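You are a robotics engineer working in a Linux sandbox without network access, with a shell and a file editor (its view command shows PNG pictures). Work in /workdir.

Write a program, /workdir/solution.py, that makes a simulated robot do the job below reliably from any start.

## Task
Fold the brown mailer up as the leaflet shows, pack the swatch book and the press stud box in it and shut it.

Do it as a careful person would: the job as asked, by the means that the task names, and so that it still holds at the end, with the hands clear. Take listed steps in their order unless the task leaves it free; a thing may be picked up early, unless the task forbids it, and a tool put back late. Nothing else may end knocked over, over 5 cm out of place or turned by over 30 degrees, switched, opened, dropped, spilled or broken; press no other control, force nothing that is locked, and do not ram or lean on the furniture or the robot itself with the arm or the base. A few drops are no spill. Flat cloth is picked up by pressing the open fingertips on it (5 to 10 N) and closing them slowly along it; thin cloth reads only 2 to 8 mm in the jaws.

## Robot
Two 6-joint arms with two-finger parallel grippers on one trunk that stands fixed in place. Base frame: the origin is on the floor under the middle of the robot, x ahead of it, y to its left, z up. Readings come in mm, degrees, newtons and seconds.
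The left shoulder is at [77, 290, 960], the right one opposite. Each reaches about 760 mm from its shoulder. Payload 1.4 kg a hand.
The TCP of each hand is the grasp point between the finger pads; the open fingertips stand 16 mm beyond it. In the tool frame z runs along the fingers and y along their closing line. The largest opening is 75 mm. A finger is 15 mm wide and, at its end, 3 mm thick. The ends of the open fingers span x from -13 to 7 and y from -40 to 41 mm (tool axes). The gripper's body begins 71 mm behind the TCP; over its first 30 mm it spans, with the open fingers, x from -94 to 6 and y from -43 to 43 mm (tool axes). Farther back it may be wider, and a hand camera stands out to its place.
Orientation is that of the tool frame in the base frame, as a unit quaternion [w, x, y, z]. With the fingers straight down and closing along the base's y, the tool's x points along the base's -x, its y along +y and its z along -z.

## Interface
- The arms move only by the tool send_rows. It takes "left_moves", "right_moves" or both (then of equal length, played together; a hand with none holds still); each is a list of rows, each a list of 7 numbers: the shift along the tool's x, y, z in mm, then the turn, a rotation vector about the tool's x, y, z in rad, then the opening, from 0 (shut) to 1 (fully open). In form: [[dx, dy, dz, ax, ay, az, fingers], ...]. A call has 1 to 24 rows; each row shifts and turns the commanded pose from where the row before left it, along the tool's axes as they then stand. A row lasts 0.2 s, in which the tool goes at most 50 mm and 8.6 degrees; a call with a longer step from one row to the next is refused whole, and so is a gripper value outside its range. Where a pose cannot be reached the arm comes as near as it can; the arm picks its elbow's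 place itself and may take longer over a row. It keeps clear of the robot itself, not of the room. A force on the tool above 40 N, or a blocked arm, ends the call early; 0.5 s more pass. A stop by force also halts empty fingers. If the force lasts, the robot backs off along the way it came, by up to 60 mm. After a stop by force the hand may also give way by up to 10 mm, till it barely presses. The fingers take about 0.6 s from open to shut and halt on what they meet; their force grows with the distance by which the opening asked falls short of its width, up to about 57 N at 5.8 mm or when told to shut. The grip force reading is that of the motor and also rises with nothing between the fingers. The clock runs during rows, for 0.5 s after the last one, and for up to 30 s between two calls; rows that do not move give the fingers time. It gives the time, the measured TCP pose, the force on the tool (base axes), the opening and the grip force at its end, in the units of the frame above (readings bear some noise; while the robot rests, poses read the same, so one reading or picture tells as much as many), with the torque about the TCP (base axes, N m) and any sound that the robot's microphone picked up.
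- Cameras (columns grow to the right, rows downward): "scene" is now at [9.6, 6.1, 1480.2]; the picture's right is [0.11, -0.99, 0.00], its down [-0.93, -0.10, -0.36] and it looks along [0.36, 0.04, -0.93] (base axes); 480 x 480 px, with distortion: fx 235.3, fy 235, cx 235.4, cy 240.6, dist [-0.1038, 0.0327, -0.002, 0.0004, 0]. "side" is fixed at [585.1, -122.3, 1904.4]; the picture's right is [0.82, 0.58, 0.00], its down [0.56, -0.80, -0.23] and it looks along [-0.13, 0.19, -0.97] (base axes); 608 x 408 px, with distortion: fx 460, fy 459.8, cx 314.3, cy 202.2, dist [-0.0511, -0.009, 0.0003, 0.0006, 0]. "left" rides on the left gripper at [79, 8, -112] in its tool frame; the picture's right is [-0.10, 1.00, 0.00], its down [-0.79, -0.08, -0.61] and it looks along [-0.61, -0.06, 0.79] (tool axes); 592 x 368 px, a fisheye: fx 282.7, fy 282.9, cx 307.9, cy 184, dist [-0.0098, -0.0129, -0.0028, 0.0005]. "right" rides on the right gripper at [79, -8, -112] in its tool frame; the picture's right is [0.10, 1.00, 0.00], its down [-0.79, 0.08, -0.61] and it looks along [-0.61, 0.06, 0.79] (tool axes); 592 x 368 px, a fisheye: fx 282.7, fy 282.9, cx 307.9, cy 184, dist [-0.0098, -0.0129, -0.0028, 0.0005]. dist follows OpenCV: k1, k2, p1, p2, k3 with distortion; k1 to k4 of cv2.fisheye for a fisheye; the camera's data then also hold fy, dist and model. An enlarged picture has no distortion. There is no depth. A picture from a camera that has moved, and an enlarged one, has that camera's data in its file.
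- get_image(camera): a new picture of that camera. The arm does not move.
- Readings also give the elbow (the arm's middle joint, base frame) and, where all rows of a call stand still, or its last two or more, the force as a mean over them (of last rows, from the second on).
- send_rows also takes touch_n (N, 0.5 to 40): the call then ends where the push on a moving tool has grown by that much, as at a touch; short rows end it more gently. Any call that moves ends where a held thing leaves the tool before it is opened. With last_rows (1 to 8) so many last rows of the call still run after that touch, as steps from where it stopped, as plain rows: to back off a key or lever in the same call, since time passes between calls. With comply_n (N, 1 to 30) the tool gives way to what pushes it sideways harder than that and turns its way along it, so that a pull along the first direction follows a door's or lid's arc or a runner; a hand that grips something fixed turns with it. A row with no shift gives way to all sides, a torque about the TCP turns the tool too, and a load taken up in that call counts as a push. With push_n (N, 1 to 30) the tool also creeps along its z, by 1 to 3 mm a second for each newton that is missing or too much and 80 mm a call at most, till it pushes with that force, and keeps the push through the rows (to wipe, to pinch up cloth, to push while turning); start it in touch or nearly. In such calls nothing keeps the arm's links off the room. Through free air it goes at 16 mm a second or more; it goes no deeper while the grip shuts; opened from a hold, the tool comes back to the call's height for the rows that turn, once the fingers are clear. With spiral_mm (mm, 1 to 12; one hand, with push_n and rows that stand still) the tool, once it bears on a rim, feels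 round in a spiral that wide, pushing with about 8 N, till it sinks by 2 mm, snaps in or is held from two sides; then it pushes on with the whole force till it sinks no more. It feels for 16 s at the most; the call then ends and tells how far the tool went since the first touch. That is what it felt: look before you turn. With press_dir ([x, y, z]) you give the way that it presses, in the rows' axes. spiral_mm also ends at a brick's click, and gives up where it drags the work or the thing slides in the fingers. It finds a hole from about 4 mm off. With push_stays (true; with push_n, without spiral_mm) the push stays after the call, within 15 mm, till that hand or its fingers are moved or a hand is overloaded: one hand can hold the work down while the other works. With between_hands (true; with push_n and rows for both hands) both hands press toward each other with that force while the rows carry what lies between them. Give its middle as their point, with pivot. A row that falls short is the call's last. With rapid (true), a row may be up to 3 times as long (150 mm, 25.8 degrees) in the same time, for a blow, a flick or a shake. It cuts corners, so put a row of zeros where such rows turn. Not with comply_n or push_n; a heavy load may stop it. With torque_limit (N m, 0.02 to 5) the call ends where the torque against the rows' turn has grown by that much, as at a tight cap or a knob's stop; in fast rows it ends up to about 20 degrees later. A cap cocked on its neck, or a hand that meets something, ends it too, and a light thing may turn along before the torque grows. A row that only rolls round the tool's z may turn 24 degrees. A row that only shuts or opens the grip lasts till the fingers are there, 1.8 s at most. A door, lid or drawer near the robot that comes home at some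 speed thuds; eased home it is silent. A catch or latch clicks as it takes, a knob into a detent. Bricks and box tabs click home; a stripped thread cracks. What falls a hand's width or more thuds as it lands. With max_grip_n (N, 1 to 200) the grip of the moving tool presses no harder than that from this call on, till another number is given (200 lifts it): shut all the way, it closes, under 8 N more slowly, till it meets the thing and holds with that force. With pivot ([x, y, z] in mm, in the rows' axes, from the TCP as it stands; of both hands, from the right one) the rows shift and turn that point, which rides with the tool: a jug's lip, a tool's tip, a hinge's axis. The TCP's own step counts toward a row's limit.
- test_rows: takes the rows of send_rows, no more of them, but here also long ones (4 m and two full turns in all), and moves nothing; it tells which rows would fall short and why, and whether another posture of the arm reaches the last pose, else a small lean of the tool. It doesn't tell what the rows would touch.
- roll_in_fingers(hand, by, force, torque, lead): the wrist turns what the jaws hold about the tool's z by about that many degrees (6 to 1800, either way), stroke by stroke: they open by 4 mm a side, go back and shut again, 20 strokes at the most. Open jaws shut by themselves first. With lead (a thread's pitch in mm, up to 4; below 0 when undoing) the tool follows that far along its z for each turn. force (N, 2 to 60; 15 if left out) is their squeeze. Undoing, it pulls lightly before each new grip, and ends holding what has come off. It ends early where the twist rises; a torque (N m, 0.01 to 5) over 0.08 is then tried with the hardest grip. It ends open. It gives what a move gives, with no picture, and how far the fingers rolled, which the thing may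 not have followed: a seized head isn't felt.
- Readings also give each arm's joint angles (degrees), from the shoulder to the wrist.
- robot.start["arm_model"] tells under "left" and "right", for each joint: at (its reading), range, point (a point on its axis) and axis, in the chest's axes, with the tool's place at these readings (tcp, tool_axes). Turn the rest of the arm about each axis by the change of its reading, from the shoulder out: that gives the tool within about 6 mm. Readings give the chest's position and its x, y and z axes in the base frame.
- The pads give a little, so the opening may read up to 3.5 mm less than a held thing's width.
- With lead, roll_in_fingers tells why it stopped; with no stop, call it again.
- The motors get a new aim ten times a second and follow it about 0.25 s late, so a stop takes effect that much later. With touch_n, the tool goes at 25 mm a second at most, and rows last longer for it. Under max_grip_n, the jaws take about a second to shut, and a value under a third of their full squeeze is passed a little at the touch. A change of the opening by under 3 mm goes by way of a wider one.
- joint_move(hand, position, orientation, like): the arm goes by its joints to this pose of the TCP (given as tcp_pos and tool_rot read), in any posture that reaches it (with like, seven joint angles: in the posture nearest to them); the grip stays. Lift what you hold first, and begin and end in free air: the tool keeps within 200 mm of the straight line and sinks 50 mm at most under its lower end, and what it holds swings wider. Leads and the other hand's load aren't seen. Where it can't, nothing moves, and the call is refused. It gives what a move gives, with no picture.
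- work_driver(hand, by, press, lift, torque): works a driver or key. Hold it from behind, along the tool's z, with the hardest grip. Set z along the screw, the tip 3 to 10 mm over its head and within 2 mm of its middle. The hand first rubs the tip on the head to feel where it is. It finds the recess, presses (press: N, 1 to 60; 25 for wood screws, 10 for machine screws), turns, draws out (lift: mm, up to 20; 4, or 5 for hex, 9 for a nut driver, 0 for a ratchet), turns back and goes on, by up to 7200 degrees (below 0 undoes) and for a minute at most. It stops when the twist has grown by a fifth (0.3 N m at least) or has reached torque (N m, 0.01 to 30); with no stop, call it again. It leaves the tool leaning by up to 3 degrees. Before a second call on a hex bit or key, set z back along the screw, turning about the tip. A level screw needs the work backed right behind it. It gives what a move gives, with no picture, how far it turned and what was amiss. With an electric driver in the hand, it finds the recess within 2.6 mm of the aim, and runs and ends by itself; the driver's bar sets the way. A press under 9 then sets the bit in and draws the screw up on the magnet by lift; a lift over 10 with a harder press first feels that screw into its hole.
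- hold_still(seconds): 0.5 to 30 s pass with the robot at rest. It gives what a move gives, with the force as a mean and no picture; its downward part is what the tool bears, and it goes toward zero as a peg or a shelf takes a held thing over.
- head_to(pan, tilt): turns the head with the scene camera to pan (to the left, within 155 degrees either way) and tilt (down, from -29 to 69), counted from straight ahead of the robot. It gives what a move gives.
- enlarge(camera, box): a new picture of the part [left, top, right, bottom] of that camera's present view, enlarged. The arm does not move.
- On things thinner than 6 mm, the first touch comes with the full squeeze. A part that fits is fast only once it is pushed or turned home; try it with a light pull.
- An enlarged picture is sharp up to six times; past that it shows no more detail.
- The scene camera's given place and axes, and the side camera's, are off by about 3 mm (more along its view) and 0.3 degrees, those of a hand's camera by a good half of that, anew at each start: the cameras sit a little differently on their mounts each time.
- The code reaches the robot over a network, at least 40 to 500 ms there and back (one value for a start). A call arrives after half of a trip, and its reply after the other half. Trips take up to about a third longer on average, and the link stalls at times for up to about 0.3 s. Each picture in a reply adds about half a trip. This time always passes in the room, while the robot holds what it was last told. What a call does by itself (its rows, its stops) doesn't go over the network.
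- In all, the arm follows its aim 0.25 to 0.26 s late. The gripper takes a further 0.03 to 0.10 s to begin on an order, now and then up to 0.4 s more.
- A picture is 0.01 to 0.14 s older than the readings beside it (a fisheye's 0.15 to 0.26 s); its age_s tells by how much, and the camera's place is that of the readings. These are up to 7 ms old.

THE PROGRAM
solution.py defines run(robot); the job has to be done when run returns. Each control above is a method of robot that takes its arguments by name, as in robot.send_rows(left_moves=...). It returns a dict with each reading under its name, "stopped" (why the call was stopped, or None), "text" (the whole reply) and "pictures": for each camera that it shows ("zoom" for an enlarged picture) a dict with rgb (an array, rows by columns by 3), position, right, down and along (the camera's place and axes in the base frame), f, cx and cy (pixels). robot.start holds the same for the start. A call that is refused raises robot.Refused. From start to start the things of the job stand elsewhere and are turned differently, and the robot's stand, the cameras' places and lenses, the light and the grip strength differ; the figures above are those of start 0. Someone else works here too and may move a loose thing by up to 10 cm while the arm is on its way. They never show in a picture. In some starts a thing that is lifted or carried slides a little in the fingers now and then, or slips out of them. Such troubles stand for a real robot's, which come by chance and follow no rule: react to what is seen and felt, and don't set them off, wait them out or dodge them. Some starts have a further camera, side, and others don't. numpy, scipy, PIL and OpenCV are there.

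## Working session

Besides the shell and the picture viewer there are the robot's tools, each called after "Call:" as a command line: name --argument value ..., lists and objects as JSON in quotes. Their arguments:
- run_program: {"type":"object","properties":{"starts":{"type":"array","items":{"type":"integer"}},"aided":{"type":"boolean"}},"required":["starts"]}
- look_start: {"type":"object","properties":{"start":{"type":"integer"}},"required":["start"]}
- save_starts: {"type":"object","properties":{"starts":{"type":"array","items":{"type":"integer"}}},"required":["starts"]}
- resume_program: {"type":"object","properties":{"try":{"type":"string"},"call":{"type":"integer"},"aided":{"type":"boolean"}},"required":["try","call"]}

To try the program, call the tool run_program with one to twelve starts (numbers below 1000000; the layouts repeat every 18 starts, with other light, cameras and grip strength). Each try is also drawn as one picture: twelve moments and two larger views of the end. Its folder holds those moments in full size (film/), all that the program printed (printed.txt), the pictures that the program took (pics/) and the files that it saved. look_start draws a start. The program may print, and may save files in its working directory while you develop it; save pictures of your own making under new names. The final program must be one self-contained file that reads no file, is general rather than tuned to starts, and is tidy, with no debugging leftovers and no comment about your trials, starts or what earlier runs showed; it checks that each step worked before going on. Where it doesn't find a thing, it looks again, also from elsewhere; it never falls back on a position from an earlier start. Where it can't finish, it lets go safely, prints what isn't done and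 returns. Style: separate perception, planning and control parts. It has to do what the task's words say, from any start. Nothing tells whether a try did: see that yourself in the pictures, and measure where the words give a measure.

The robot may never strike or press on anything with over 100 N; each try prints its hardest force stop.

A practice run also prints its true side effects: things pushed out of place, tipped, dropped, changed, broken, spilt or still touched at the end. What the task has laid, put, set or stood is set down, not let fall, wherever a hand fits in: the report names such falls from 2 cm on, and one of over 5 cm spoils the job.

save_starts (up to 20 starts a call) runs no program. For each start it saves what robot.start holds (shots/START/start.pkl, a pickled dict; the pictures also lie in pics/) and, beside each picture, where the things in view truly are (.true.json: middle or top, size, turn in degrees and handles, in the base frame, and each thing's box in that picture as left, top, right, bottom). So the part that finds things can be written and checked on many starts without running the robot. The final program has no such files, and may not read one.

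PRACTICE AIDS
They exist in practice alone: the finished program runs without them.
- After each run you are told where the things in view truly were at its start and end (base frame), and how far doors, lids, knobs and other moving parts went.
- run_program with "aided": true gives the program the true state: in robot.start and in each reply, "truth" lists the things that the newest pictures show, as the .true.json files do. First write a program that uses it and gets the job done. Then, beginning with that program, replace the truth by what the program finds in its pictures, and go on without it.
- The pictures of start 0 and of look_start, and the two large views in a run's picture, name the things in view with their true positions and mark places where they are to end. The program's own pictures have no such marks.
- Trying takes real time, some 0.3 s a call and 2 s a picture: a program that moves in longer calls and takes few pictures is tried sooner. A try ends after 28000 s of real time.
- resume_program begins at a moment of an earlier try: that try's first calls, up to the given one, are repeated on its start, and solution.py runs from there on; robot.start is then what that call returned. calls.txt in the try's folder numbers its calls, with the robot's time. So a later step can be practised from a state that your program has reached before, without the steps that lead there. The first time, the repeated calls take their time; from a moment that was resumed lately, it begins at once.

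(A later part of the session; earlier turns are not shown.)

```bash
cd /workdir; cat prog/f_plan.py prog/h_ctl.py
```

```text
# =============================================================================
# Planning
# =============================================================================

NO_FORCE = np.zeros(3)


class Aim:
    """What a hand is to do at one moment: its true pose, the force it exerts, its opening in mm."""

    def __init__(self, pose, force=NO_FORCE, opening=None):
        self.pose, self.force, self.opening = pose, np.asarray(force, float), opening

    def toward(self, other, share):
        turn = from_rotvec(to_rotvec(other.pose.R @ self.pose.R.T) * share)
        tip = self.pose(TIP) + (other.pose(TIP) - self.pose(TIP)) * share
        return Aim(tool_at(tip, turn @ self.pose.R), self.force + (other.force - self.force) * share, other.opening)

    def placed(self, frame, side):
        """An aim that was planned for the left hand in `frame`, for the hand on `side` and in the base frame."""
        mirror = np.diag([1.0, side, 1.0])
        pose = Pose(mirror @ self.pose.p, mirror @ self.pose.R @ mirror)
        return Aim(frame @ pose, frame.R @ mirror @ self.force, self.opening)


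def aim(point, R, force=NO_FORCE, opening=None, at=TIP):
    return Aim(tool_at(point, R, vec(*at)), force, opening)


def backed_off(pose, distance):
    return pose @ Pose((0, 0, -distance))


# ---- laying the work out ----------------------------------------------------

BLANK_MIDDLE = vec(35, 0, 0)
WORK_EXTREMES = vec((290, 88, 0), (210, 145, 0), (221, 163, 190), (160, 229, 118), (140, 300, 54), (172, 358, 158),
                    (166, 401, 206), (-166, 322, 141), (-206, 52, 115), (-211, -179, 125), (-203, -256, 145))
LOW_HAND_ZONES = [flat([(x0, y0), (x1, y0), (x1, y1), (x0, y1)]) for x0, x1, y0, y1 in (
    (-65, 65, -365, 365), (-112, 112, -280, 280), (-150, 295, -160, 160), (112, 230, -250, 0), (230, 295, -285, 0))]


def shortfall(value, wanted):
    return np.maximum(wanted - value, 0)


def working_pose(room):
    """Where both arms reach the mailer well, and it and they stay on the table and clear of the room."""
    def cost(pose):
        terms = np.r_[(pose.p[0] - 395) / 25, pose.p[1] / 50, pose.heading / 4,
                      shortfall(room.gap(pose(WORK_EXTREMES)), 25) / 8,
                      shortfall(pose.p[:2] - room.corner, vec(66, 285)) / 8]
        return terms @ terms

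    return min((on_table(x, y, heading) for x in range(370, 435, 4) for y in range(-90, 61, 6)
                for heading in range(-3, 9)), key=cost)


def slide_path(room, start, goal):
    """Poses that take the flat blank from `start` to `goal`, bent round the leaflet where need be."""
    turn = wrap(goal.heading - start.heading)

    def path(detour):
        return [tool_at(start(BLANK_MIDDLE) * (1 - u) + goal(BLANK_MIDDLE) * u + detour * min(1, 5 * u, 5 - 5 * u),
                        rz(start.heading + ramp(u, {0.15: 0, 1: turn})), BLANK_MIDDLE) for u in np.linspace(0, 1, 21)]

    def cost(detour):
        gaps = np.array([room.gap(pose(rim)).min() for pose in path(detour)])
        return np.linalg.norm(detour) + 3 * np.square(shortfall(gaps, min(22, gaps[0], gaps[-1]))).max()

    rim = edge_samples(OUTLINE, 12)[0]
    return path(min((vec(x, y, 0) for x in range(-60, 61, 15) for y in range(-105, 31, 15)), key=cost))


def drag_points(start, end):
    """For each hand, the point of the blank to drag it by from `start` to `end`."""
    across = rz(-start.heading - wrap(end.heading - start.heading) / 2) @ EY
    return {hand: vec(15, 0, CARD) + 110 * side * across for hand, side in SIDE.items()}


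def needed_areas(room, start, goal):
    """What the blank will sweep on its way to `goal`, and where the hands will work low round it."""
    return [pose(flat(OUTLINE)) for pose in slide_path(room, start, goal)] + [goal(zone) for zone in LOW_HAND_ZONES]


class FreeTable:
    """How far the table's points are from the given polygons."""

    def __init__(self, room, polygons):
        self.corner = room.corner
        free = np.ones(np.int32(TABLE_SIZE + 200), np.uint8)
        for polygon in polygons:
            cv2.fillPoly(free, [self.cells(polygon)[:, ::-1].copy()], 0)
        self.distance = cv2.distanceTransform(free, cv2.DIST_L2, 5)

    def cells(self, points):
        return np.int32(np.clip(points[..., :2] - self.corner + 100, 0, TABLE_SIZE + 199))

    def gap(self, points):
        cells = self.cells(points)
        return self.distance[cells[..., 0], cells[..., 1]].min(-1)

    def places(self, item, hand, near):
        """Free poses for an item within a hand's reach, the roomiest and nearest first."""
        spots = np.array([(*self.corner + (x, y), TABLE_Z) for x in range(34, 420, 8) for y in range(34, 1050, 8)])
        spots = spots[np.linalg.norm((spots - arm_base(hand))[:, :2], axis=1) < 500]
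        headings = np.arange(0, 180, 15)
        feet = np.array([spots[:, None] + item.foot @ rz(heading).T for heading in headings])
        gaps, edges = self.gap(feet), (feet[..., :2] - self.corner).min((2, 3))
        costs = np.linalg.norm(spots - near, axis=1) + shortfall(gaps, 30) ** 2 + shortfall(edges, 20) ** 2
        usable = np.argwhere((gaps > 14) & (edges > 6))
        for turn, spot in usable[costs[tuple(usable.T)].argsort()[:600]]:
            for half_turn in (0, 180):
                yield Pose(spots[spot], rz(headings[turn] + half_turn))


def comfort(errors, room, pose, others=()):
    """Above zero where an arm can come down to this tool pose within its limits and clear of the room."""
    return min(min(4 * errors.joints(backed_off(pose, back))[1] + back / 2 - 8,
                   room.arm_gap(errors.hand, backed_off(pose, back), others) - 8) for back in (0, 50, 100))


ANY_LEAN = (0, 10, -10, 20, -20, 30, -30, 38, 45)


def best_grip(errors, room, pose, leans=(0,), others=()):
    """The first comfortable tool pose across the width of an item at `pose`, in the item's frame, and its comfort."""
    best = (None, -np.inf)
    for lean in leans:
        for yaw in (0, 180):
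            grip = tool_at((0, 0, 1.5 + 7.5 * abs(sin(lean))), tool_axes(yaw, lean, yaw))
            best = max(best, (grip, comfort(errors, room, pose @ grip, others)), key=lambda pair: pair[1])
        if best[1] > 8:
            break
    return best


def parking_pose(room, places, giver, grip, taker, leans=(0,)):
    """The first of `places` at which one arm can set an item down with `grip` and another take it, or None."""
    return next((place for place in places
                 if comfort(giver, room, place @ grip) > 0 and best_grip(taker, room, place, leans)[1] > 8), None)


def calibration_poses(errors, room, frame):
    """Tool poses from which a hand's camera sees the working place in many different ways."""
    side = SIDE[errors.hand]
    target = frame((40, 20 * side, 0))
    azimuth = atan2(*(target - arm_base(errors.hand))[1::-1])
    for roll, lean, toward, distance in ((-90, 25, 0, 290), (-55, 30, -90, 270), (-20, 0, 0, 250), (0, 30, 0, 330),
                                         (30, 30, 90, 280), (60, 15, 180, 250), (95, 25, 30, 300), (90, 15, -90, 240)):
        R = tool_axes(azimuth + roll * side, lean, azimuth + toward * side)
        pose = tool_at(target, R, errors.camera((0, 0, distance)))
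        pose = pose.shifted(EZ * max(0, TABLE_Z + 75 - pose.p[2]))
        for outward in sorted(range(-80, 81, 20), key=abs):
            moved = pose.shifted(rz(azimuth) @ EX * outward)
            if errors.joints(moved)[1] > 4 and room.arm_gap(errors.hand, moved) > 30:
                yield moved
                break

# =============================================================================
# Control
# =============================================================================

JOINT_LAG = vec(0.2, 0.75, 0.35, 0.35, 0.35, 0.35)    # degrees by which friction holds a joint back
JOINT_SAG = vec(0, 0.2, 0, 0.1, 0, 0)


class Arm:
    """Turns aims into rows, making up for the arm's errors, softness and friction."""

    def __init__(self, hand, rig):
        self.hand, self.side, self.rig = hand, SIDE[hand], rig
        self.errors = ArmErrors(hand)
        self.way = np.zeros(6)
        self.command, self.unsure = self.read_pose(), True
        self.aim_here()

    def aim_here(self):
        """Makes the pose that the tool has now its aim."""
        self.goal_joints = self.read_joints()
        self.aim = Aim(self.pose, opening=self.width)

    def reading(self, name):
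        return self.rig.readings[f"{self.hand}_{name}"]

    def read_pose(self):
        return Pose(self.reading("tcp_pos"), Rotation.from_quat(np.roll(self.reading("tool_rot"), -1)).as_matrix())

    def read_joints(self):
        """Joint angles that agree with the TCP reading, which is the finer of the two."""
        by_joints = forward(self.hand, np.delete(self.reading("joint angles"), 2))
        pose = self.read_pose()
        return inverse(self.hand, pose.nudged(by_joints.minus(pose) * (0, 0, 0, 0.5, 0.5, 0.5)))[0]

    @property
    def width(self):
        return float(self.reading("width"))

    @property
    def force(self):
        """What the tool exerts."""
        readings = self.rig.readings
        return -vec(*readings.get(f"{self.hand}_mean force", readings[f"{self.hand}_contact_force"]))

    @property
    def pose(self):
        force = self.force
        return self.errors.tool(self.read_joints(), self.way[0], force if np.linalg.norm(force) > 2.5 else None)

    @property
    def tip(self):
        return self.pose(TIP)

    def joints_for(self, aim):
        """Joint readings for an aim; at the arm's limits the fingers turn or lean a little about their tips."""
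        tip, R = aim.pose(TIP), aim.pose.R
        outward = from_rotvec(unit(np.cross(tip - arm_base(self.hand), EZ)))
        for _ in range(24):
            q, margin = self.errors.joints(tool_at(tip, R), aim.force)
            if margin > 0:
                return q
            R = (rz(-self.side * np.sign(q[5])) if abs(q[5]) > JOINT_HIGH[5] else outward) @ R
        q, margin = self.errors.joints(aim.pose, aim.force)
        if margin < -6:
            raise Failure(f"the {self.hand} arm does not reach {aim.pose.p.round()}")
        return q

    def command_for(self, aim):
        q = self.joints_for(aim)
        self.way = np.clip(self.way + (q - self.goal_joints) / 0.15, -1, 1)
        self.goal_joints = q
        self.aim = Aim(aim.pose, aim.force, self.aim.opening if aim.opening is None else aim.opening)
        q = q + JOINT_LAG * self.way - JOINT_SAG + SERVO_GIVE * push_torques(self.hand, q, aim.force)
        q = np.clip(q, JOINT_LOW + 1, JOINT_HIGH - 1)
        q[2] = max(q[2], 24.0)
        return forward(self.hand, q)


def rows_through(pose, commands):
    """The rows that take the commanded pose from `pose` through `commands`."""
    rows = []
    for command in commands:
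        step = command.pose.minus(pose)
        row = [*(step[:3] @ pose.R), *np.radians(step[3:] @ pose.R), np.clip(command.opening / FULL_OPENING, 0, 1)]
        rows.append([float(value) for value in row])
        pose = command.pose
    return rows


class Rig:
    """The robot: its two arms, its cameras and its latest readings."""

    def __init__(self, robot):
        self.robot = robot
        self.readings = robot.start
        self.left, self.right = Arm("left", self), Arm("right", self)
        self.arms = (self.left, self.right)
        self.clicks = 0

    def call(self, name, **arguments):
        try:
            reply = getattr(self.robot, name)(**arguments)
        except self.robot.Refused as refusal:
            raise Failure(f"the robot refused a call ({refusal})") from refusal
        if "left_tcp_pos" in reply:
            self.readings = reply
        self.clicks += str(reply.get("heard", "")).count("click")
        return reply

    def picture(self, camera):
        return self.call("get_image", camera=camera)["pictures"][camera]

    def play(self, paths, rest=0):
        """Plays one aim a row for each arm in `paths`, then `rest` still rows."""
        self.send([{arm: Aim(arm.command_for(path[min(i, len(path) - 1)]), opening=arm.aim.opening)
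                    for arm, path in paths.items()} for i in range(max(map(len, paths.values())) + rest)])

    def send(self, commands, **options):
        """Sends commanded poses in steps that a row allows; goes on where a flap merely left the fingers."""
        steps, last = [], {arm: Aim(arm.command) for arm in commands[0]}
        for ends in commands:
            ways = [ends[arm].pose.minus(last[arm].pose) for arm in ends]
            parts = 1 + int(max(max(np.linalg.norm(way[:3]) / 46, np.linalg.norm(way[3:]) / 8.3) for way in ways))
            steps += [{arm: last[arm].toward(ends[arm], (k + 1) / parts) for arm in ends} for k in range(parts)]
            last = ends
        for part in np.array_split(np.arange(len(steps)), (len(steps) + 23) // 24):
            rows = {f"{arm.hand}_moves": rows_through(arm.command, [steps[i][arm] for i in part]) for arm in last}
            resting = {arm: arm.read_pose() for arm in self.arms if arm not in last}
            stopped = self.call("send_rows", **rows, **options)["stopped"]
            for arm in last:
                arm.command = steps[part[-1]][arm].pose
            if stopped:
                self.recover(stopped, resting)
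                done = part[0] + int(re.search(r"row (\d+)", stopped)[1])
                return self.send(steps[done - 1:] + steps[-1:])

    def recover(self, stopped, resting):
        """A stop leaves both arms commanded to where they were just then; this gives a resting arm its push back."""
        wanted = {arm: Aim(arm.command, opening=arm.aim.opening) for arm in resting}
        for arm in self.arms:
            arm.command, arm.unsure = resting.get(arm, arm.read_pose()), True
        if "left the tool" not in stopped:
            raise Failure(f"a move was {stopped}")
        if wanted:
            self.send([wanted] * 2)
        for arm in self.arms:
            stopped = arm not in resting and self.rebase(arm)
            if stopped:
                return self.recover(stopped, resting)

    def grip(self, arm, opening, force=200):
        """Opens or shuts the fingers on the spot; they press no harder than `force` from now on."""
        arm.aim.opening = opening
        self.send([{arm: Aim(arm.command, opening=opening)}] * 2, max_grip_n=force)

    def move(self, aims, speed=12.0, turn=5.0, rest=0):
        """Moves arms in step along straight lines through their lists of aims, at most `speed` mm a row."""
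        paths = {arm: [] for arm in aims}
        last = {arm: arm.aim for arm in aims}
        for i in range(max(map(len, aims.values()))):
            ends = {arm: way[min(i, len(way) - 1)] for arm, way in aims.items()}
            count = 1 + int(max(max(np.linalg.norm(ends[arm].pose(TIP) - last[arm].pose(TIP)) / speed,
                                    np.linalg.norm(ends[arm].pose.minus(last[arm].pose)[3:]) / turn,
                                    np.linalg.norm(ends[arm].force - last[arm].force) / 2.5) for arm in aims))
            for arm in aims:
                paths[arm] += [last[arm].toward(ends[arm], (k + 1) / count) for k in range(count)]
            last = ends
        self.play(paths, rest)

    def swing(self, aims, rest=0):
        """Moves arms through free air to their aims, evenly in their joints."""
        for arm in aims:
            if arm.unsure:
                self.rebase(arm)
                arm.aim_here()
        ends = {arm: arm.joints_for(aim) for arm, aim in aims.items()}
        count = 2 + int(max(max(np.abs(ends[arm] - arm.goal_joints).max() / 7,
                                np.linalg.norm(aims[arm].pose.p - arm.aim.pose.p) / 35) for arm in aims))
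        self.play({arm: [Aim(arm.errors.tool(q), opening=aim.opening)
                         for q in np.linspace(arm.goal_joints, ends[arm], count + 1)[1:-1]] + [aim]
                   for arm, aim in aims.items()}, rest)

    def lift(self, arm, height):
        self.move({arm: [Aim(arm.aim.pose), Aim(arm.aim.pose.shifted(height * EZ))]})

    def perform(self, arm, frame, strokes):
        """Plays planned strokes with one arm; `frame` is the frame they were planned in."""
        for stroke in strokes:
            aims = [planned.placed(frame, arm.side) for planned in stroke.aims]
            if stroke.kind == "swing":
                self.swing({arm: aims[0]})
            elif stroke.kind == "line":
                self.move({arm: aims}, **stroke.pace)
            elif stroke.kind == "lift":
                self.lift(arm, stroke.height)
            elif stroke.kind == "jaws":
                self.grip(arm, stroke.opening, stroke.force)
            elif stroke.kind == "wait":
                self.call("hold_still", seconds=stroke.seconds)
            elif stroke.kind == "feel" and arm.width < stroke.width:
                raise Failure(f"the {arm.hand} hand is empty")

    def let_go(self, arm):
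        """Frees a hand from wherever a step broke off: it eases, opens a little, backs out and rises."""
        arm.aim_here()
        back = backed_off(arm.aim.pose, 50)
        self.move({arm: [arm.aim]})
        self.grip(arm, min(arm.width + 10 * (arm.width > 1), FULL_OPENING))
        self.move({arm: [Aim(back), Aim(back.shifted(EZ * shortfall(back(TIP)[2], TABLE_Z + 110)))]})

    def rebase(self, arm):
        """Makes the robot's own commanded pose known again; returns why that was stopped, if it was."""
        arm.command, arm.unsure = arm.read_pose(), False
        return self.call("joint_move", hand=arm.hand, position=arm.command.p.tolist(),
                         orientation=np.roll(Rotation.from_matrix(arm.command.R).as_quat(), 1).tolist(),
                         like=list(arm.reading("joint angles")))["stopped"]
```

```bash
cd /workdir; cat prog/g_folds.py
```

```text
# ---- strokes ----------------------------------------------------------------
# Each function below yields the strokes of one hand for one piece of the job.
# They are written for the left hand, in the mailer's frame; the right hand
# plays their mirror image.  Card springs back, so every fold is overbent.

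END = {"front": -1, "back": 1}
BESIDE = aim((0, 230, 120), tool_axes(0, 10, 0))


def swing(goal):
    return SimpleNamespace(kind="swing", aims=[goal])


def line(*aims, **pace):
    return SimpleNamespace(kind="line", aims=aims, pace=pace)


def wait(seconds):
    return SimpleNamespace(kind="wait", aims=[], seconds=seconds)


def feel(width):
    """Goes on only if the jaws hold something at least this wide."""
    return SimpleNamespace(kind="feel", aims=[], width=width)


def jaws(opening, force=200):
    return SimpleNamespace(kind="jaws", aims=[], opening=opening, force=force)


def lift(height):
    """Eases the hand's force and raises it from wherever it is."""
    return SimpleNamespace(kind="lift", aims=[], height=height)


def hold_down(x, y, force, R, opening=0):
    yield swing(aim((x, y, 75), R, opening=opening))
    yield line(aim((x, y, 14), R))
    yield line(aim((x, y, 7), R), aim((x, y, 7), R, (0, 0, -force)), speed=4)


def hold_for(wall):
    """Holds the floor down from a side that leaves the other hand room at this wall's ear."""
    if wall == "front":
        yield from hold_down(25, 25, 15, tool_axes(-25, 50, -115))
    else:
        yield from hold_down(10, 15, 17, rx(-25) @ tool_axes(0, 15, 0))


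def brace_for_front():
    yield line(aim((25, 25, 7), tool_axes(-25, 50, -115), (-2.5, 0, -13)))


def hold_side_wall():
    """Holds the blank by its flat side wall, out of the lid's way."""
    yield lift(100)
    yield from hold_down(0, 176, 18, tool_axes(90, 33, -90), 72)


def hold_inside():
    R = rx(-18) @ tool_axes(0, 25, 0)
    yield swing(aim((-10, 150, 115), rx(-25) @ tool_axes(30, 20, 0), opening=0))
    yield swing(aim((0, 15, 105), R))
    yield from hold_down(0, 8, 17, R)


def leave_inside():
    yield lift(105)
    yield swing(aim((-10, 170, 115), rx(-25) @ tool_axes(30, 20, 0)))


def lift_ear(wall):
    """Pushes on the cut edge of a flat ear and takes it up by friction, till it stays a little raised."""
    R, flank = tool_axes(0, -6, -90), (0, -3, 16)
    edge, follow = (vec(-84, 155.2, 0), 0.6) if wall == "front" else (vec(77, 155.2, 0), 0.3)
    yield swing(aim(edge + (0, 11, 70), R, opening=0, at=flank))
    yield line(aim(edge + (0, 8, 8), R, at=flank))
    yield line(aim(edge + 6 * EY, R, (0, 0, -1), at=flank), aim(edge, R, (0, -1.5, -1.5), at=flank),
               aim(edge, R, (0, -3, -1.5), at=flank), speed=4, rest=2)
    arc = [aim(crease("left front ear", angle)(edge), rx(angle * follow) @ R,
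               rx(angle) @ vec(0, -3, ramp(angle, {0: 0, 8: 1, 16: 1, 24: 0.7})), at=flank) for angle in range(4, 37, 4)]
    yield line(*arc, speed=6, rest=1)
    yield line(Aim(arc[-1].pose), Aim(arc[-1].pose.shifted((0, 20, 30))))


def raise_by_ear(wall):
    """Pinches the raised ear, lifts the wall by it till the wall stays off the table, and flattens the ear."""
    end, R, low_finger, flank = END[wall], tool_axes(0, 52, -90), (0, 18, 16), (0, 3, 16)
    top = 32 if wall == "front" else 43
    grip = tool_at(crease("left front ear", 38)((104 * end, 124, CARD / 2)), R)

    def raised(angle, force=0.0):
        turn = crease(wall, angle)
        return Aim(turn @ grip, turn.R @ EZ * force)

    yield swing(aim((92 * end, 185, 50), R, opening=30, at=low_finger))
    yield line(aim((92 * end, 170, 10), R, at=low_finger))
    yield line(aim((92 * end, 165, 1), R, at=low_finger), aim((92 * end, 144, 1), R, at=low_finger), speed=6)
    yield line(Aim(grip), speed=6)
    yield line(Aim(grip, opening=0), rest=4)
    yield feel(1)
    yield line(*[raised(angle, 2.5 + 0.7 * end) for angle in range(4, top + 1, 4)], turn=6, rest=3)
    eased = raised(0.45 * top)
    yield line(raised(0.7 * top), eased)
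    yield line(Aim(eased.pose, opening=20), rest=2)
    yield line(Aim(backed_off(eased.pose, 55)))
    yield line(aim((82 * end, 146, 45), R, opening=0, at=flank))
    yield line(aim((82 * end, 146, 3), R, (0, 0, -1.5), at=flank), speed=8, rest=8)
    yield line(aim((88 * end, 175, 55), R))


def bend_front():
    """Gets a fingertip under the raised front wall and pushes it over."""
    def behind(angle, height, lean, force=NO_FORCE):
        turn = crease("front", angle)
        return aim(turn((-59 - height, 45, -2)), tool_axes(-90, lean, 0), turn.R @ force)

    def pushing(angle):
        force = vec(ramp(angle, {10: 2.5, 50: 0, 115: 0, 140: 2}), 0,
                    ramp(angle, {10: 0, 40: 2.5, 80: 3.5, 95: 4.5, 130: 5, 140: 8}))
        return behind(angle, ramp(angle, {10: 56, 50: 52, 120: 52, 140: 48}),
                      ramp(angle, {10: 22, 50: 30, 90: 30, 140: 10}), force)

    yield line(aim((-115, 170, 80), tool_axes(-35, 20, -70), opening=0), aim((-135, 70, 60), tool_axes(-90, 8, 0)),
               speed=25, turn=7)
    yield line(aim((-132, 45, 2), tool_axes(-90, 15, 0)), aim((-117, 45, 2), tool_axes(-90, 22, 0), (2, 0, 0)))
    yield line(*map(pushing, [*range(10, 81, 10), *range(90, 141, 5)]), speed=10)
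    yield wait(15)
    yield line(*[behind(angle, 50, 20) for angle in range(130, 65, -15)],
               aim((-85, 70, 110), tool_axes(-70, 20, 0)), speed=15)
    yield swing(aim((60, 190, 90), tool_axes(0, 20, -90)))


def bend_back():
    """Slides the fingers under the far end of the raised lid and swings lid and back wall over."""
    def under(angle, y, force=0.0):
        skew, turn = ramp(angle, {30: 35, 100: 8}), crease("back", angle)
        return aim(turn((ramp(angle, {20: 264, 60: 249}), y, -6)),
                   tool_axes(skew, ramp(angle, {10: 62, 35: 78}), skew - 90), turn.R @ EZ * force, 0)

    yield swing(under(28, 170))
    yield line(under(5, 120), speed=20)
    yield line(under(3, 110), under(3, 75), under(12, 60))
    yield line(*[under(angle, ramp(angle, {30: 58, 70: 42}), ramp(angle, {15: 0, 40: 1.1}))
                 for angle in range(25, 146, 10)], speed=22)
    yield wait(20)
    yield line(*[under(angle, 50) for angle in range(140, 69, -10)], under(68, 170), speed=30)


def sweep_ear(wall, wall_angle, overbend):
    """Pushes the ear of an upright wall round to the inside."""
    end, ear = END[wall], f"left {wall} ear"
    R = ry(-18 * (wall == "back")) @ tool_axes(85, 35, -95)

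    def behind(angle, force=0.0):
        panel = folded(ear, {wall: wall_angle + ramp(angle, {-10: 0, 10: 6, 90: 0, 140: -3}), ear: angle})
        return aim(panel((83 * end, 141, -ramp(angle, {0: 3, 90: 6}))), R, panel.R @ EZ * force)

    yield swing(aim((92 * end, 185, 70), R, opening=0))
    yield line(aim((92 * end, 175, 22), R), aim((92 * end, 141, 22), R), speed=15)
    yield line(*[behind(angle, ramp(angle, {0: 0, 10: 1, 144: 1, 156: 2})) for angle in range(0, overbend + 1, 12)],
               speed=9, rest=8)
    yield line(*map(behind, (125, 105, 85, 65)), aim((45 * end, 175, 35), R), speed=15)


def raise_side_wall():
    """Lifts the flat side wall's edge with one finger, steps the other under it, and bends the wall up."""
    first, second, both, edge = (6, -31.5, 16), (6, 31.5, 16), (6, 0, 16), 234.5

    def axes(yaw, roll, lean):
        return rz(-yaw) @ ry(-roll) @ tool_axes(90, lean, -90)

    def under(angle, force=0.0, inward=0.0):
        turn = crease("left outer", angle)
        point = (0, ramp(angle, {10: 225.3, 40: 221.3, 65: 211.3}), ramp(angle, {10: -6, 50: 0}))
        return aim(turn(point), axes(0, 0, 40), turn.R @ vec(0, -inward, force), at=both)

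    R = axes(12, -2, -4)
    yield swing(aim((31.5, edge + 12, 60), R, opening=60, at=first))
    yield line(aim((31.5, edge + 9, 8), R, at=first))
    yield line(aim((31.5, edge + 8, 0), R, (0, 0, -1), at=first), aim((31.5, edge, 0), R, (0, -1.5, -1.5), at=first),
               aim((31.5, edge, 0), R, (0, -3, -1.5), at=first), speed=4, rest=2)
    yield line(aim((31.5, edge, 13), axes(12, 11, -4), (0, -3, 0.3), at=first),
               aim((31.5, edge, 13), axes(0, 11, -4), (0, -3, 0.3), at=first),
               aim((-31.5, edge, 1), axes(-6, 11, -4), (0, -3, 0.3), at=second),
               aim((-31.5, edge - 6, 10), axes(-6, 0, 30), (0, -3, 0.5), at=second),
               aim((0, edge - 8, 10), axes(0, 0, 30), (0, -1, 0.5), at=both), speed=3, turn=4)
    yield line(*[under(angle, 0.8, ramp(angle, {20: 1.2, 45: 0})) for angle in range(10, 71, 10)], speed=10, rest=3)
    yield line(*map(under, (55, 40, 25)), aim((0, 245, 50), axes(0, 0, 30), at=both), speed=15)


def on_ears(walls, along, ear_angle, force=0.0, above=0.0, tilt=0.0):
    """The open fingers lying on the top edges of both ears; pressing there pulls front and back wall upright."""
    front, back = (folded(f"left {wall} ear", {wall: angle, f"left {wall} ear": ear_angle})(
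        (END[wall] * ramp(along, {29: 116.5, 55.2: 102}), 100 + along, CARD / 2)) for wall, angle in zip(END, walls))
    R = ry(tilt - atan2(back[2] - front[2], back[0] - front[0])) @ tool_axes(90, 46, -90)
    return aim((front + back) / 2 + above * EZ, R, (0, -0.1 * force, -force), back[0] - front[0] - 11, (-26, 0, -4))


def ear_reach(walls):
    """How far along the ears they are close enough together for the open fingers."""
    return next((along for along in range(38, 52) if on_ears(walls, along, 74).opening < FULL_OPENING), 52)


def press_ears(walls):
    along = ear_reach(walls)
    yield swing(on_ears(walls, along, 74, above=45))
    yield line(on_ears(walls, along, 74, above=5))
    yield line(on_ears(walls, along, 74, 4), speed=3, rest=1)
    yield line(*[on_ears(walls + (90 - walls) * u, along, 74 + 8 * u, 4 + 7 * u) for u in np.linspace(0, 1, 8)[1:]], rest=3)


ASTRIDE, PALM_DOWN = tool_axes(0, 33, 0), tool_axes(0, 52, 0)


def on_inner_wall(outer, top, inner, reach, gap, roll=15.0, force=NO_FORCE):
    """The inner finger on the inner wall, `reach` from its crease; the outer finger backs the upright outer wall."""
    point = folded("left inner", {"left outer": outer, "left top": top, "left inner": inner})((25, 171 + reach, -gap))
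    opening = 56 if top < 89 else min(56, (105.5 - point[1]) / cos(roll))
    R = rx(-roll) @ tool_axes(0, ramp(outer, {30: 38, 70: 52}), 0)
    return aim(point, R, force, opening, (2, -opening / 2, 14))


def stand_wall_up():
    """Stands a raised side wall up and lays its inner part level over the ears."""
    yield swing(on_inner_wall(30, 0, 0, 105, 1.5))
    yield line(on_inner_wall(10, 0, 0, 80, 1.5))
    yield line(on_inner_wall(13, 0, 0, 62, 5))
    yield line(*[on_inner_wall(a, 3, 0, ramp(a, {30: 50, 70: 42}), ramp(a, {30: 15, 70: 4}), ramp(a, {50: 30, 90: 18}),
                               rx(a) @ EZ * ramp(a, {35: 0, 70: 0.8})) for a in range(30, 91, 10)],
               *[on_inner_wall(90, a, 0, ramp(a, {0: 44, 90: 38}), 3, force=rx(90 + a) @ EZ * 2.2)
                 for a in range(15, 91, 15)], speed=10, rest=4)


def catch_wall():
    """Stands a side wall up again that has been rolled over once and has sprung back."""
    def behind(angle, gap, force=0.0):
        turn = crease("left outer", angle)
        return aim(turn((25, 153, -gap)), rx(-ramp(angle, {45: 50, 90: 15})) @ PALM_DOWN, turn.R @ EZ * force, 52, (2, 26, 14))

    yield swing(Aim(behind(45, 14).pose.shifted((0, 30, 50)), opening=52))
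    yield line(behind(45, 14))
    yield line(*[behind(angle, 0, 1.2) for angle in range(45, 91, 9)], speed=5, rest=3)


def roll_inner_wall(start):
    """Rolls the inner wall down over the ears between the two fingers."""
    yield line(*[on_inner_wall(90, 90, a, ramp(a, {40: 34, 70: 38}), 0, ramp(a, {30: 15, 80: 0}), -3 * EZ)
                 for a in range(start, 71, 10)], speed=5, rest=2)


def astride_wall():
    yield swing(aim((10, 100, 100), PALM_DOWN, opening=40))
    yield line(aim((25, 98, 30), PALM_DOWN))


def pinch_wall():
    """Squeezes the inner wall against the outer one, rising so that its tabs slide over the floor."""
    yield line(aim((25, 95, 27), PALM_DOWN, opening=21))
    yield line(aim((25, 97, 28), PALM_DOWN, EZ, 14), aim((25, 100, 30), PALM_DOWN, opening=5), speed=2, rest=4)


def seat_wall(force):
    """With the jaws only just round the rolled wall, the palm presses its tabs into the slots."""
    yield line(aim((25, 100, 29), PALM_DOWN, opening=16), rest=1)
    yield line(aim((25, 100, 22), PALM_DOWN), speed=3)
    yield line(aim((25, 100, 22), PALM_DOWN, opening=8.8), rest=2)
    yield line(aim((25, 100, 18), PALM_DOWN, -force * EZ), rest=3)
    yield line(aim((25, 100, 23), PALM_DOWN))


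def clamp_wall():
    yield swing(aim((-20, 100, 110), ASTRIDE, opening=36))
    yield line(aim((-3, 100, 30), ASTRIDE))
    yield line(aim((-3, 100, 18), ASTRIDE, opening=14), aim((-3, 100, 15), ASTRIDE, (0, 0, -9), 7), speed=5, rest=2)


def leave_wall():
    yield lift(3)
    yield jaws(38)
    yield lift(85)
    yield swing(BESIDE)


def lay_in(item, level):
    """Carries a held item in and sets it down at this height, the wrist leaning away from the upright lid."""
    R, spot, held = ry(-14) @ tool_axes(-90), vec(2 + level / 6, 0, level + 6), item.size[1] - 8
    outside, over = aim((-20, 235, 100), R), aim((-8, 0, 100), R)
    yield swing(outside)
    yield feel(held)
    yield line(over, speed=25)
    yield feel(held)
    yield line(aim(spot + 14 * EZ, R))
    yield line(aim(spot, R), aim(spot, R, (0, 0, -2)), speed=4, rest=1)
    yield jaws(item.size[1] + 12)
    yield line(aim(spot, R), aim(spot + 25 * EZ, R), speed=6)
    yield line(over, outside, speed=25)


def hold_rim():
    """Holds the mailer down with both fingers lying across a side wall."""
    R, spot, at = tool_axes(90, 42, -90), vec(-22, 99, 64), (-22, 0, 0)
    yield swing(aim(spot + (0, 20, 45), R, opening=34, at=at))
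    yield line(aim(spot + 6 * EZ, R, at=at))
    yield line(aim(spot, R, (0, 0, -13), at=at), speed=4)


def leave_rim():
    yield lift(15)
    yield line(aim((-30, 170, 110), tool_axes(90, 42, -90)), speed=25)


def twist_wing(angles):
    """Breaks a wing's crease by pinching and turning the wing, which does not push the mailer about."""
    grip = tool_at((176, 124, CARD / 2), ry(90) @ tool_axes(-90, 55, -90))

    def holding(angle, back=0.0, opening=None):
        return Aim(folded("left wing", angles | {"left wing": angle}) @ backed_off(grip, back), opening=opening)

    start = angles["left wing"]
    yield swing(aim((10, 205, 150), tool_axes(-70, 40, -70), opening=32))
    yield swing(holding(start, 50))
    yield line(holding(start))
    yield jaws(0, 20)
    yield feel(1)
    yield line(*map(holding, np.linspace(start, 70, 10)[1:]), turn=8.2, rest=2)
    yield line(*map(holding, np.linspace(70, 35, 6)[1:]), turn=8.2)
    yield jaws(20)
    yield line(holding(35, 45), speed=20)


def fold_wing(angles):
    """Pushes a wing that stands off the lid round till it nearly lies on the lid."""
    def behind(angle, force=0.0, reach=44.0):
        lid = angles["lid"] + ramp(angle, {20: 0, 50: 4, 90: 0, 140: -4, 156: -6})
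        panel, azimuth = folded("left wing", angles | {"lid": lid, "left wing": angle}), ramp(angle, {10: -80, 80: -45})
        return aim(panel((173, 91.6 + reach, -ramp(angle, {0: 3, 90: 5}))), tool_axes(azimuth, 57, azimuth),
                   panel.R @ EZ * force, 0)

    yield line(behind(5, reach=75), behind(5), speed=15, turn=8)
    yield line(*[behind(angle, ramp(angle, {20: 0, 60: 2.2, 125: 2.2, 156: 3.5})) for angle in range(24, 157, 12)],
               speed=9, turn=8, rest=3)
    yield wait(10)
    yield line(*map(behind, (140, 125, 105, 85, 65)), aim((0, 190, 140), tool_axes(-50, 40, -60)), speed=15, turn=8)


def fold_tuck(angles):
    """Pinches the tuck flap from the side and bends it square only: its spring is what keeps the lid shut."""
    grip = tool_at((256.3, 62, CARD / 2), ry(90) @ tool_axes(90, 45, -90))

    def holding(angle, back=0.0, force=0.0, opening=None):
        state = angles | {"lid": angles["lid"] - 0.05 * angle, "tuck": angle}
        return Aim(folded("tuck", state) @ backed_off(grip, back), folded("lid", state).R @ EZ * -force, opening)

    yield swing(aim((20, 180, 230), tool_axes(90, 45, -90), opening=30))
    yield swing(holding(angles["tuck"], 60))
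    yield line(holding(angles["tuck"]))
    yield jaws(0, 20)
    yield feel(1)
    yield line(*[holding(angle, force=1.2) for angle in np.linspace(angles["tuck"], 88, 13)[1:]], turn=8.2, rest=3)
    yield line(*map(holding, np.linspace(88, 44, 7)), turn=8.2)
    yield jaws(22)
    yield line(holding(44, 60), speed=20)
    yield swing(aim((0, 200, 230), tool_axes(70, 20, -90), opening=0))


def back_up():
    """Presses a fingertip on the table against the back wall, so that the mailer cannot slide away."""
    R, at, foot = tool_axes(-8, 55, -98), (7.5, 3, 16), vec(60, 15, 0)
    yield swing(aim((70, 190, 90), tool_axes(0, 48, -85), opening=0))
    yield line(aim((88, 135, 55), tool_axes(0, 55, -90), at=at), aim(foot + (14, 10, 20), R, at=at), speed=22, turn=7)
    yield line(aim(foot + (8, 0, 5), R, at=at), aim(foot + 4 * EZ, R, at=at), aim(foot, R, (0, 0, -12), at=at), speed=6)


def leave_back():
    yield lift(30)
    yield line(aim((100, 190, 70), tool_axes(0, 48, -85)), speed=25)


STRADDLE = 44.0
TUCK_ENTRY = ((129, 103), (136, 113), (143, 113), (149, 113), (153, 113), (157, 111), (161, 107))


def lid_axes(lean):
    return ry(-lean) @ tool_axes(-90, 42, -90)


def astride_tuck(angles, slope, tuck, gap=0.0):
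    """One finger on the tuck flap and one on the lid; `slope` is the lid's angle from flat, 180 when shut."""
    state = angles | {"lid": slope - angles["back"], "tuck": tuck}
    flap, lid, lever = folded("tuck", state), folded("lid", state), 42
    on_flap = ramp(tuck, {angles["tuck"]: 12, 88: 190}) / lever
    hinge = ramp(slope, {min(angles["back"] + angles["lid"], 105): 0, 110: 220})
    on_lid = max(0, (hinge - on_flap * (lever + 114 * cos(tuck))) / 110)
    force = NO_FORCE if gap else flap.R @ EZ * on_flap + lid.R @ EZ * on_lid
    return aim(flap((234.3 + lever, -20, -gap)), lid_axes(np.clip(slope - 112, 10, 34)), force, STRADDLE,
               (7, -STRADDLE / 2, 16))


def take_lid(angles):
    slope, tuck = angles["back"] + angles["lid"], angles["tuck"]
    near = astride_tuck(angles, slope, tuck, 14).pose
    yield swing(Aim(near.shifted((0, 170, 20)), opening=STRADDLE))
    yield line(Aim(near.shifted((0, 15, 12))), speed=25)
    yield line(astride_tuck(angles, slope, tuck, 6))
    yield line(*[astride_tuck(angles, max(a, slope), max(b, tuck)) for a, b in (
        (0, 0), (95, 50), (100, 60), (105, 70), (111, 81), (117, 91), (123, 99))], speed=8, rest=2)


def press_lid(angles, offset):
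    """With the flap's end inside the front wall, the finger on the flap opens away and the other shuts the lid."""
    def on_lid(slope, lean, opening, force, share=0.0):
        point = folded("lid", angles | {"lid": slope - angles["back"]})((192, -20, 0)) + offset * share
        return aim(point, lid_axes(lean), force, opening, (7, opening / 2 + 1, 16))

    yield line(*[on_lid(163 + 7 * u, 32 - 16 * u, STRADDLE + (FULL_OPENING - STRADDLE) * u,
                        (ramp(u, {0: 2.5, 0.5: -0.7}), 0, -5 - 1.5 * u), 1 - u) for u in np.linspace(0, 1, 9)[1:]],
               speed=9, rest=1)
    yield line(on_lid(175, 5, FULL_OPENING, -6 * EZ), on_lid(183, -5, FULL_OPENING, -7 * EZ), speed=5)
    yield wait(10)
    yield lift(70)
```

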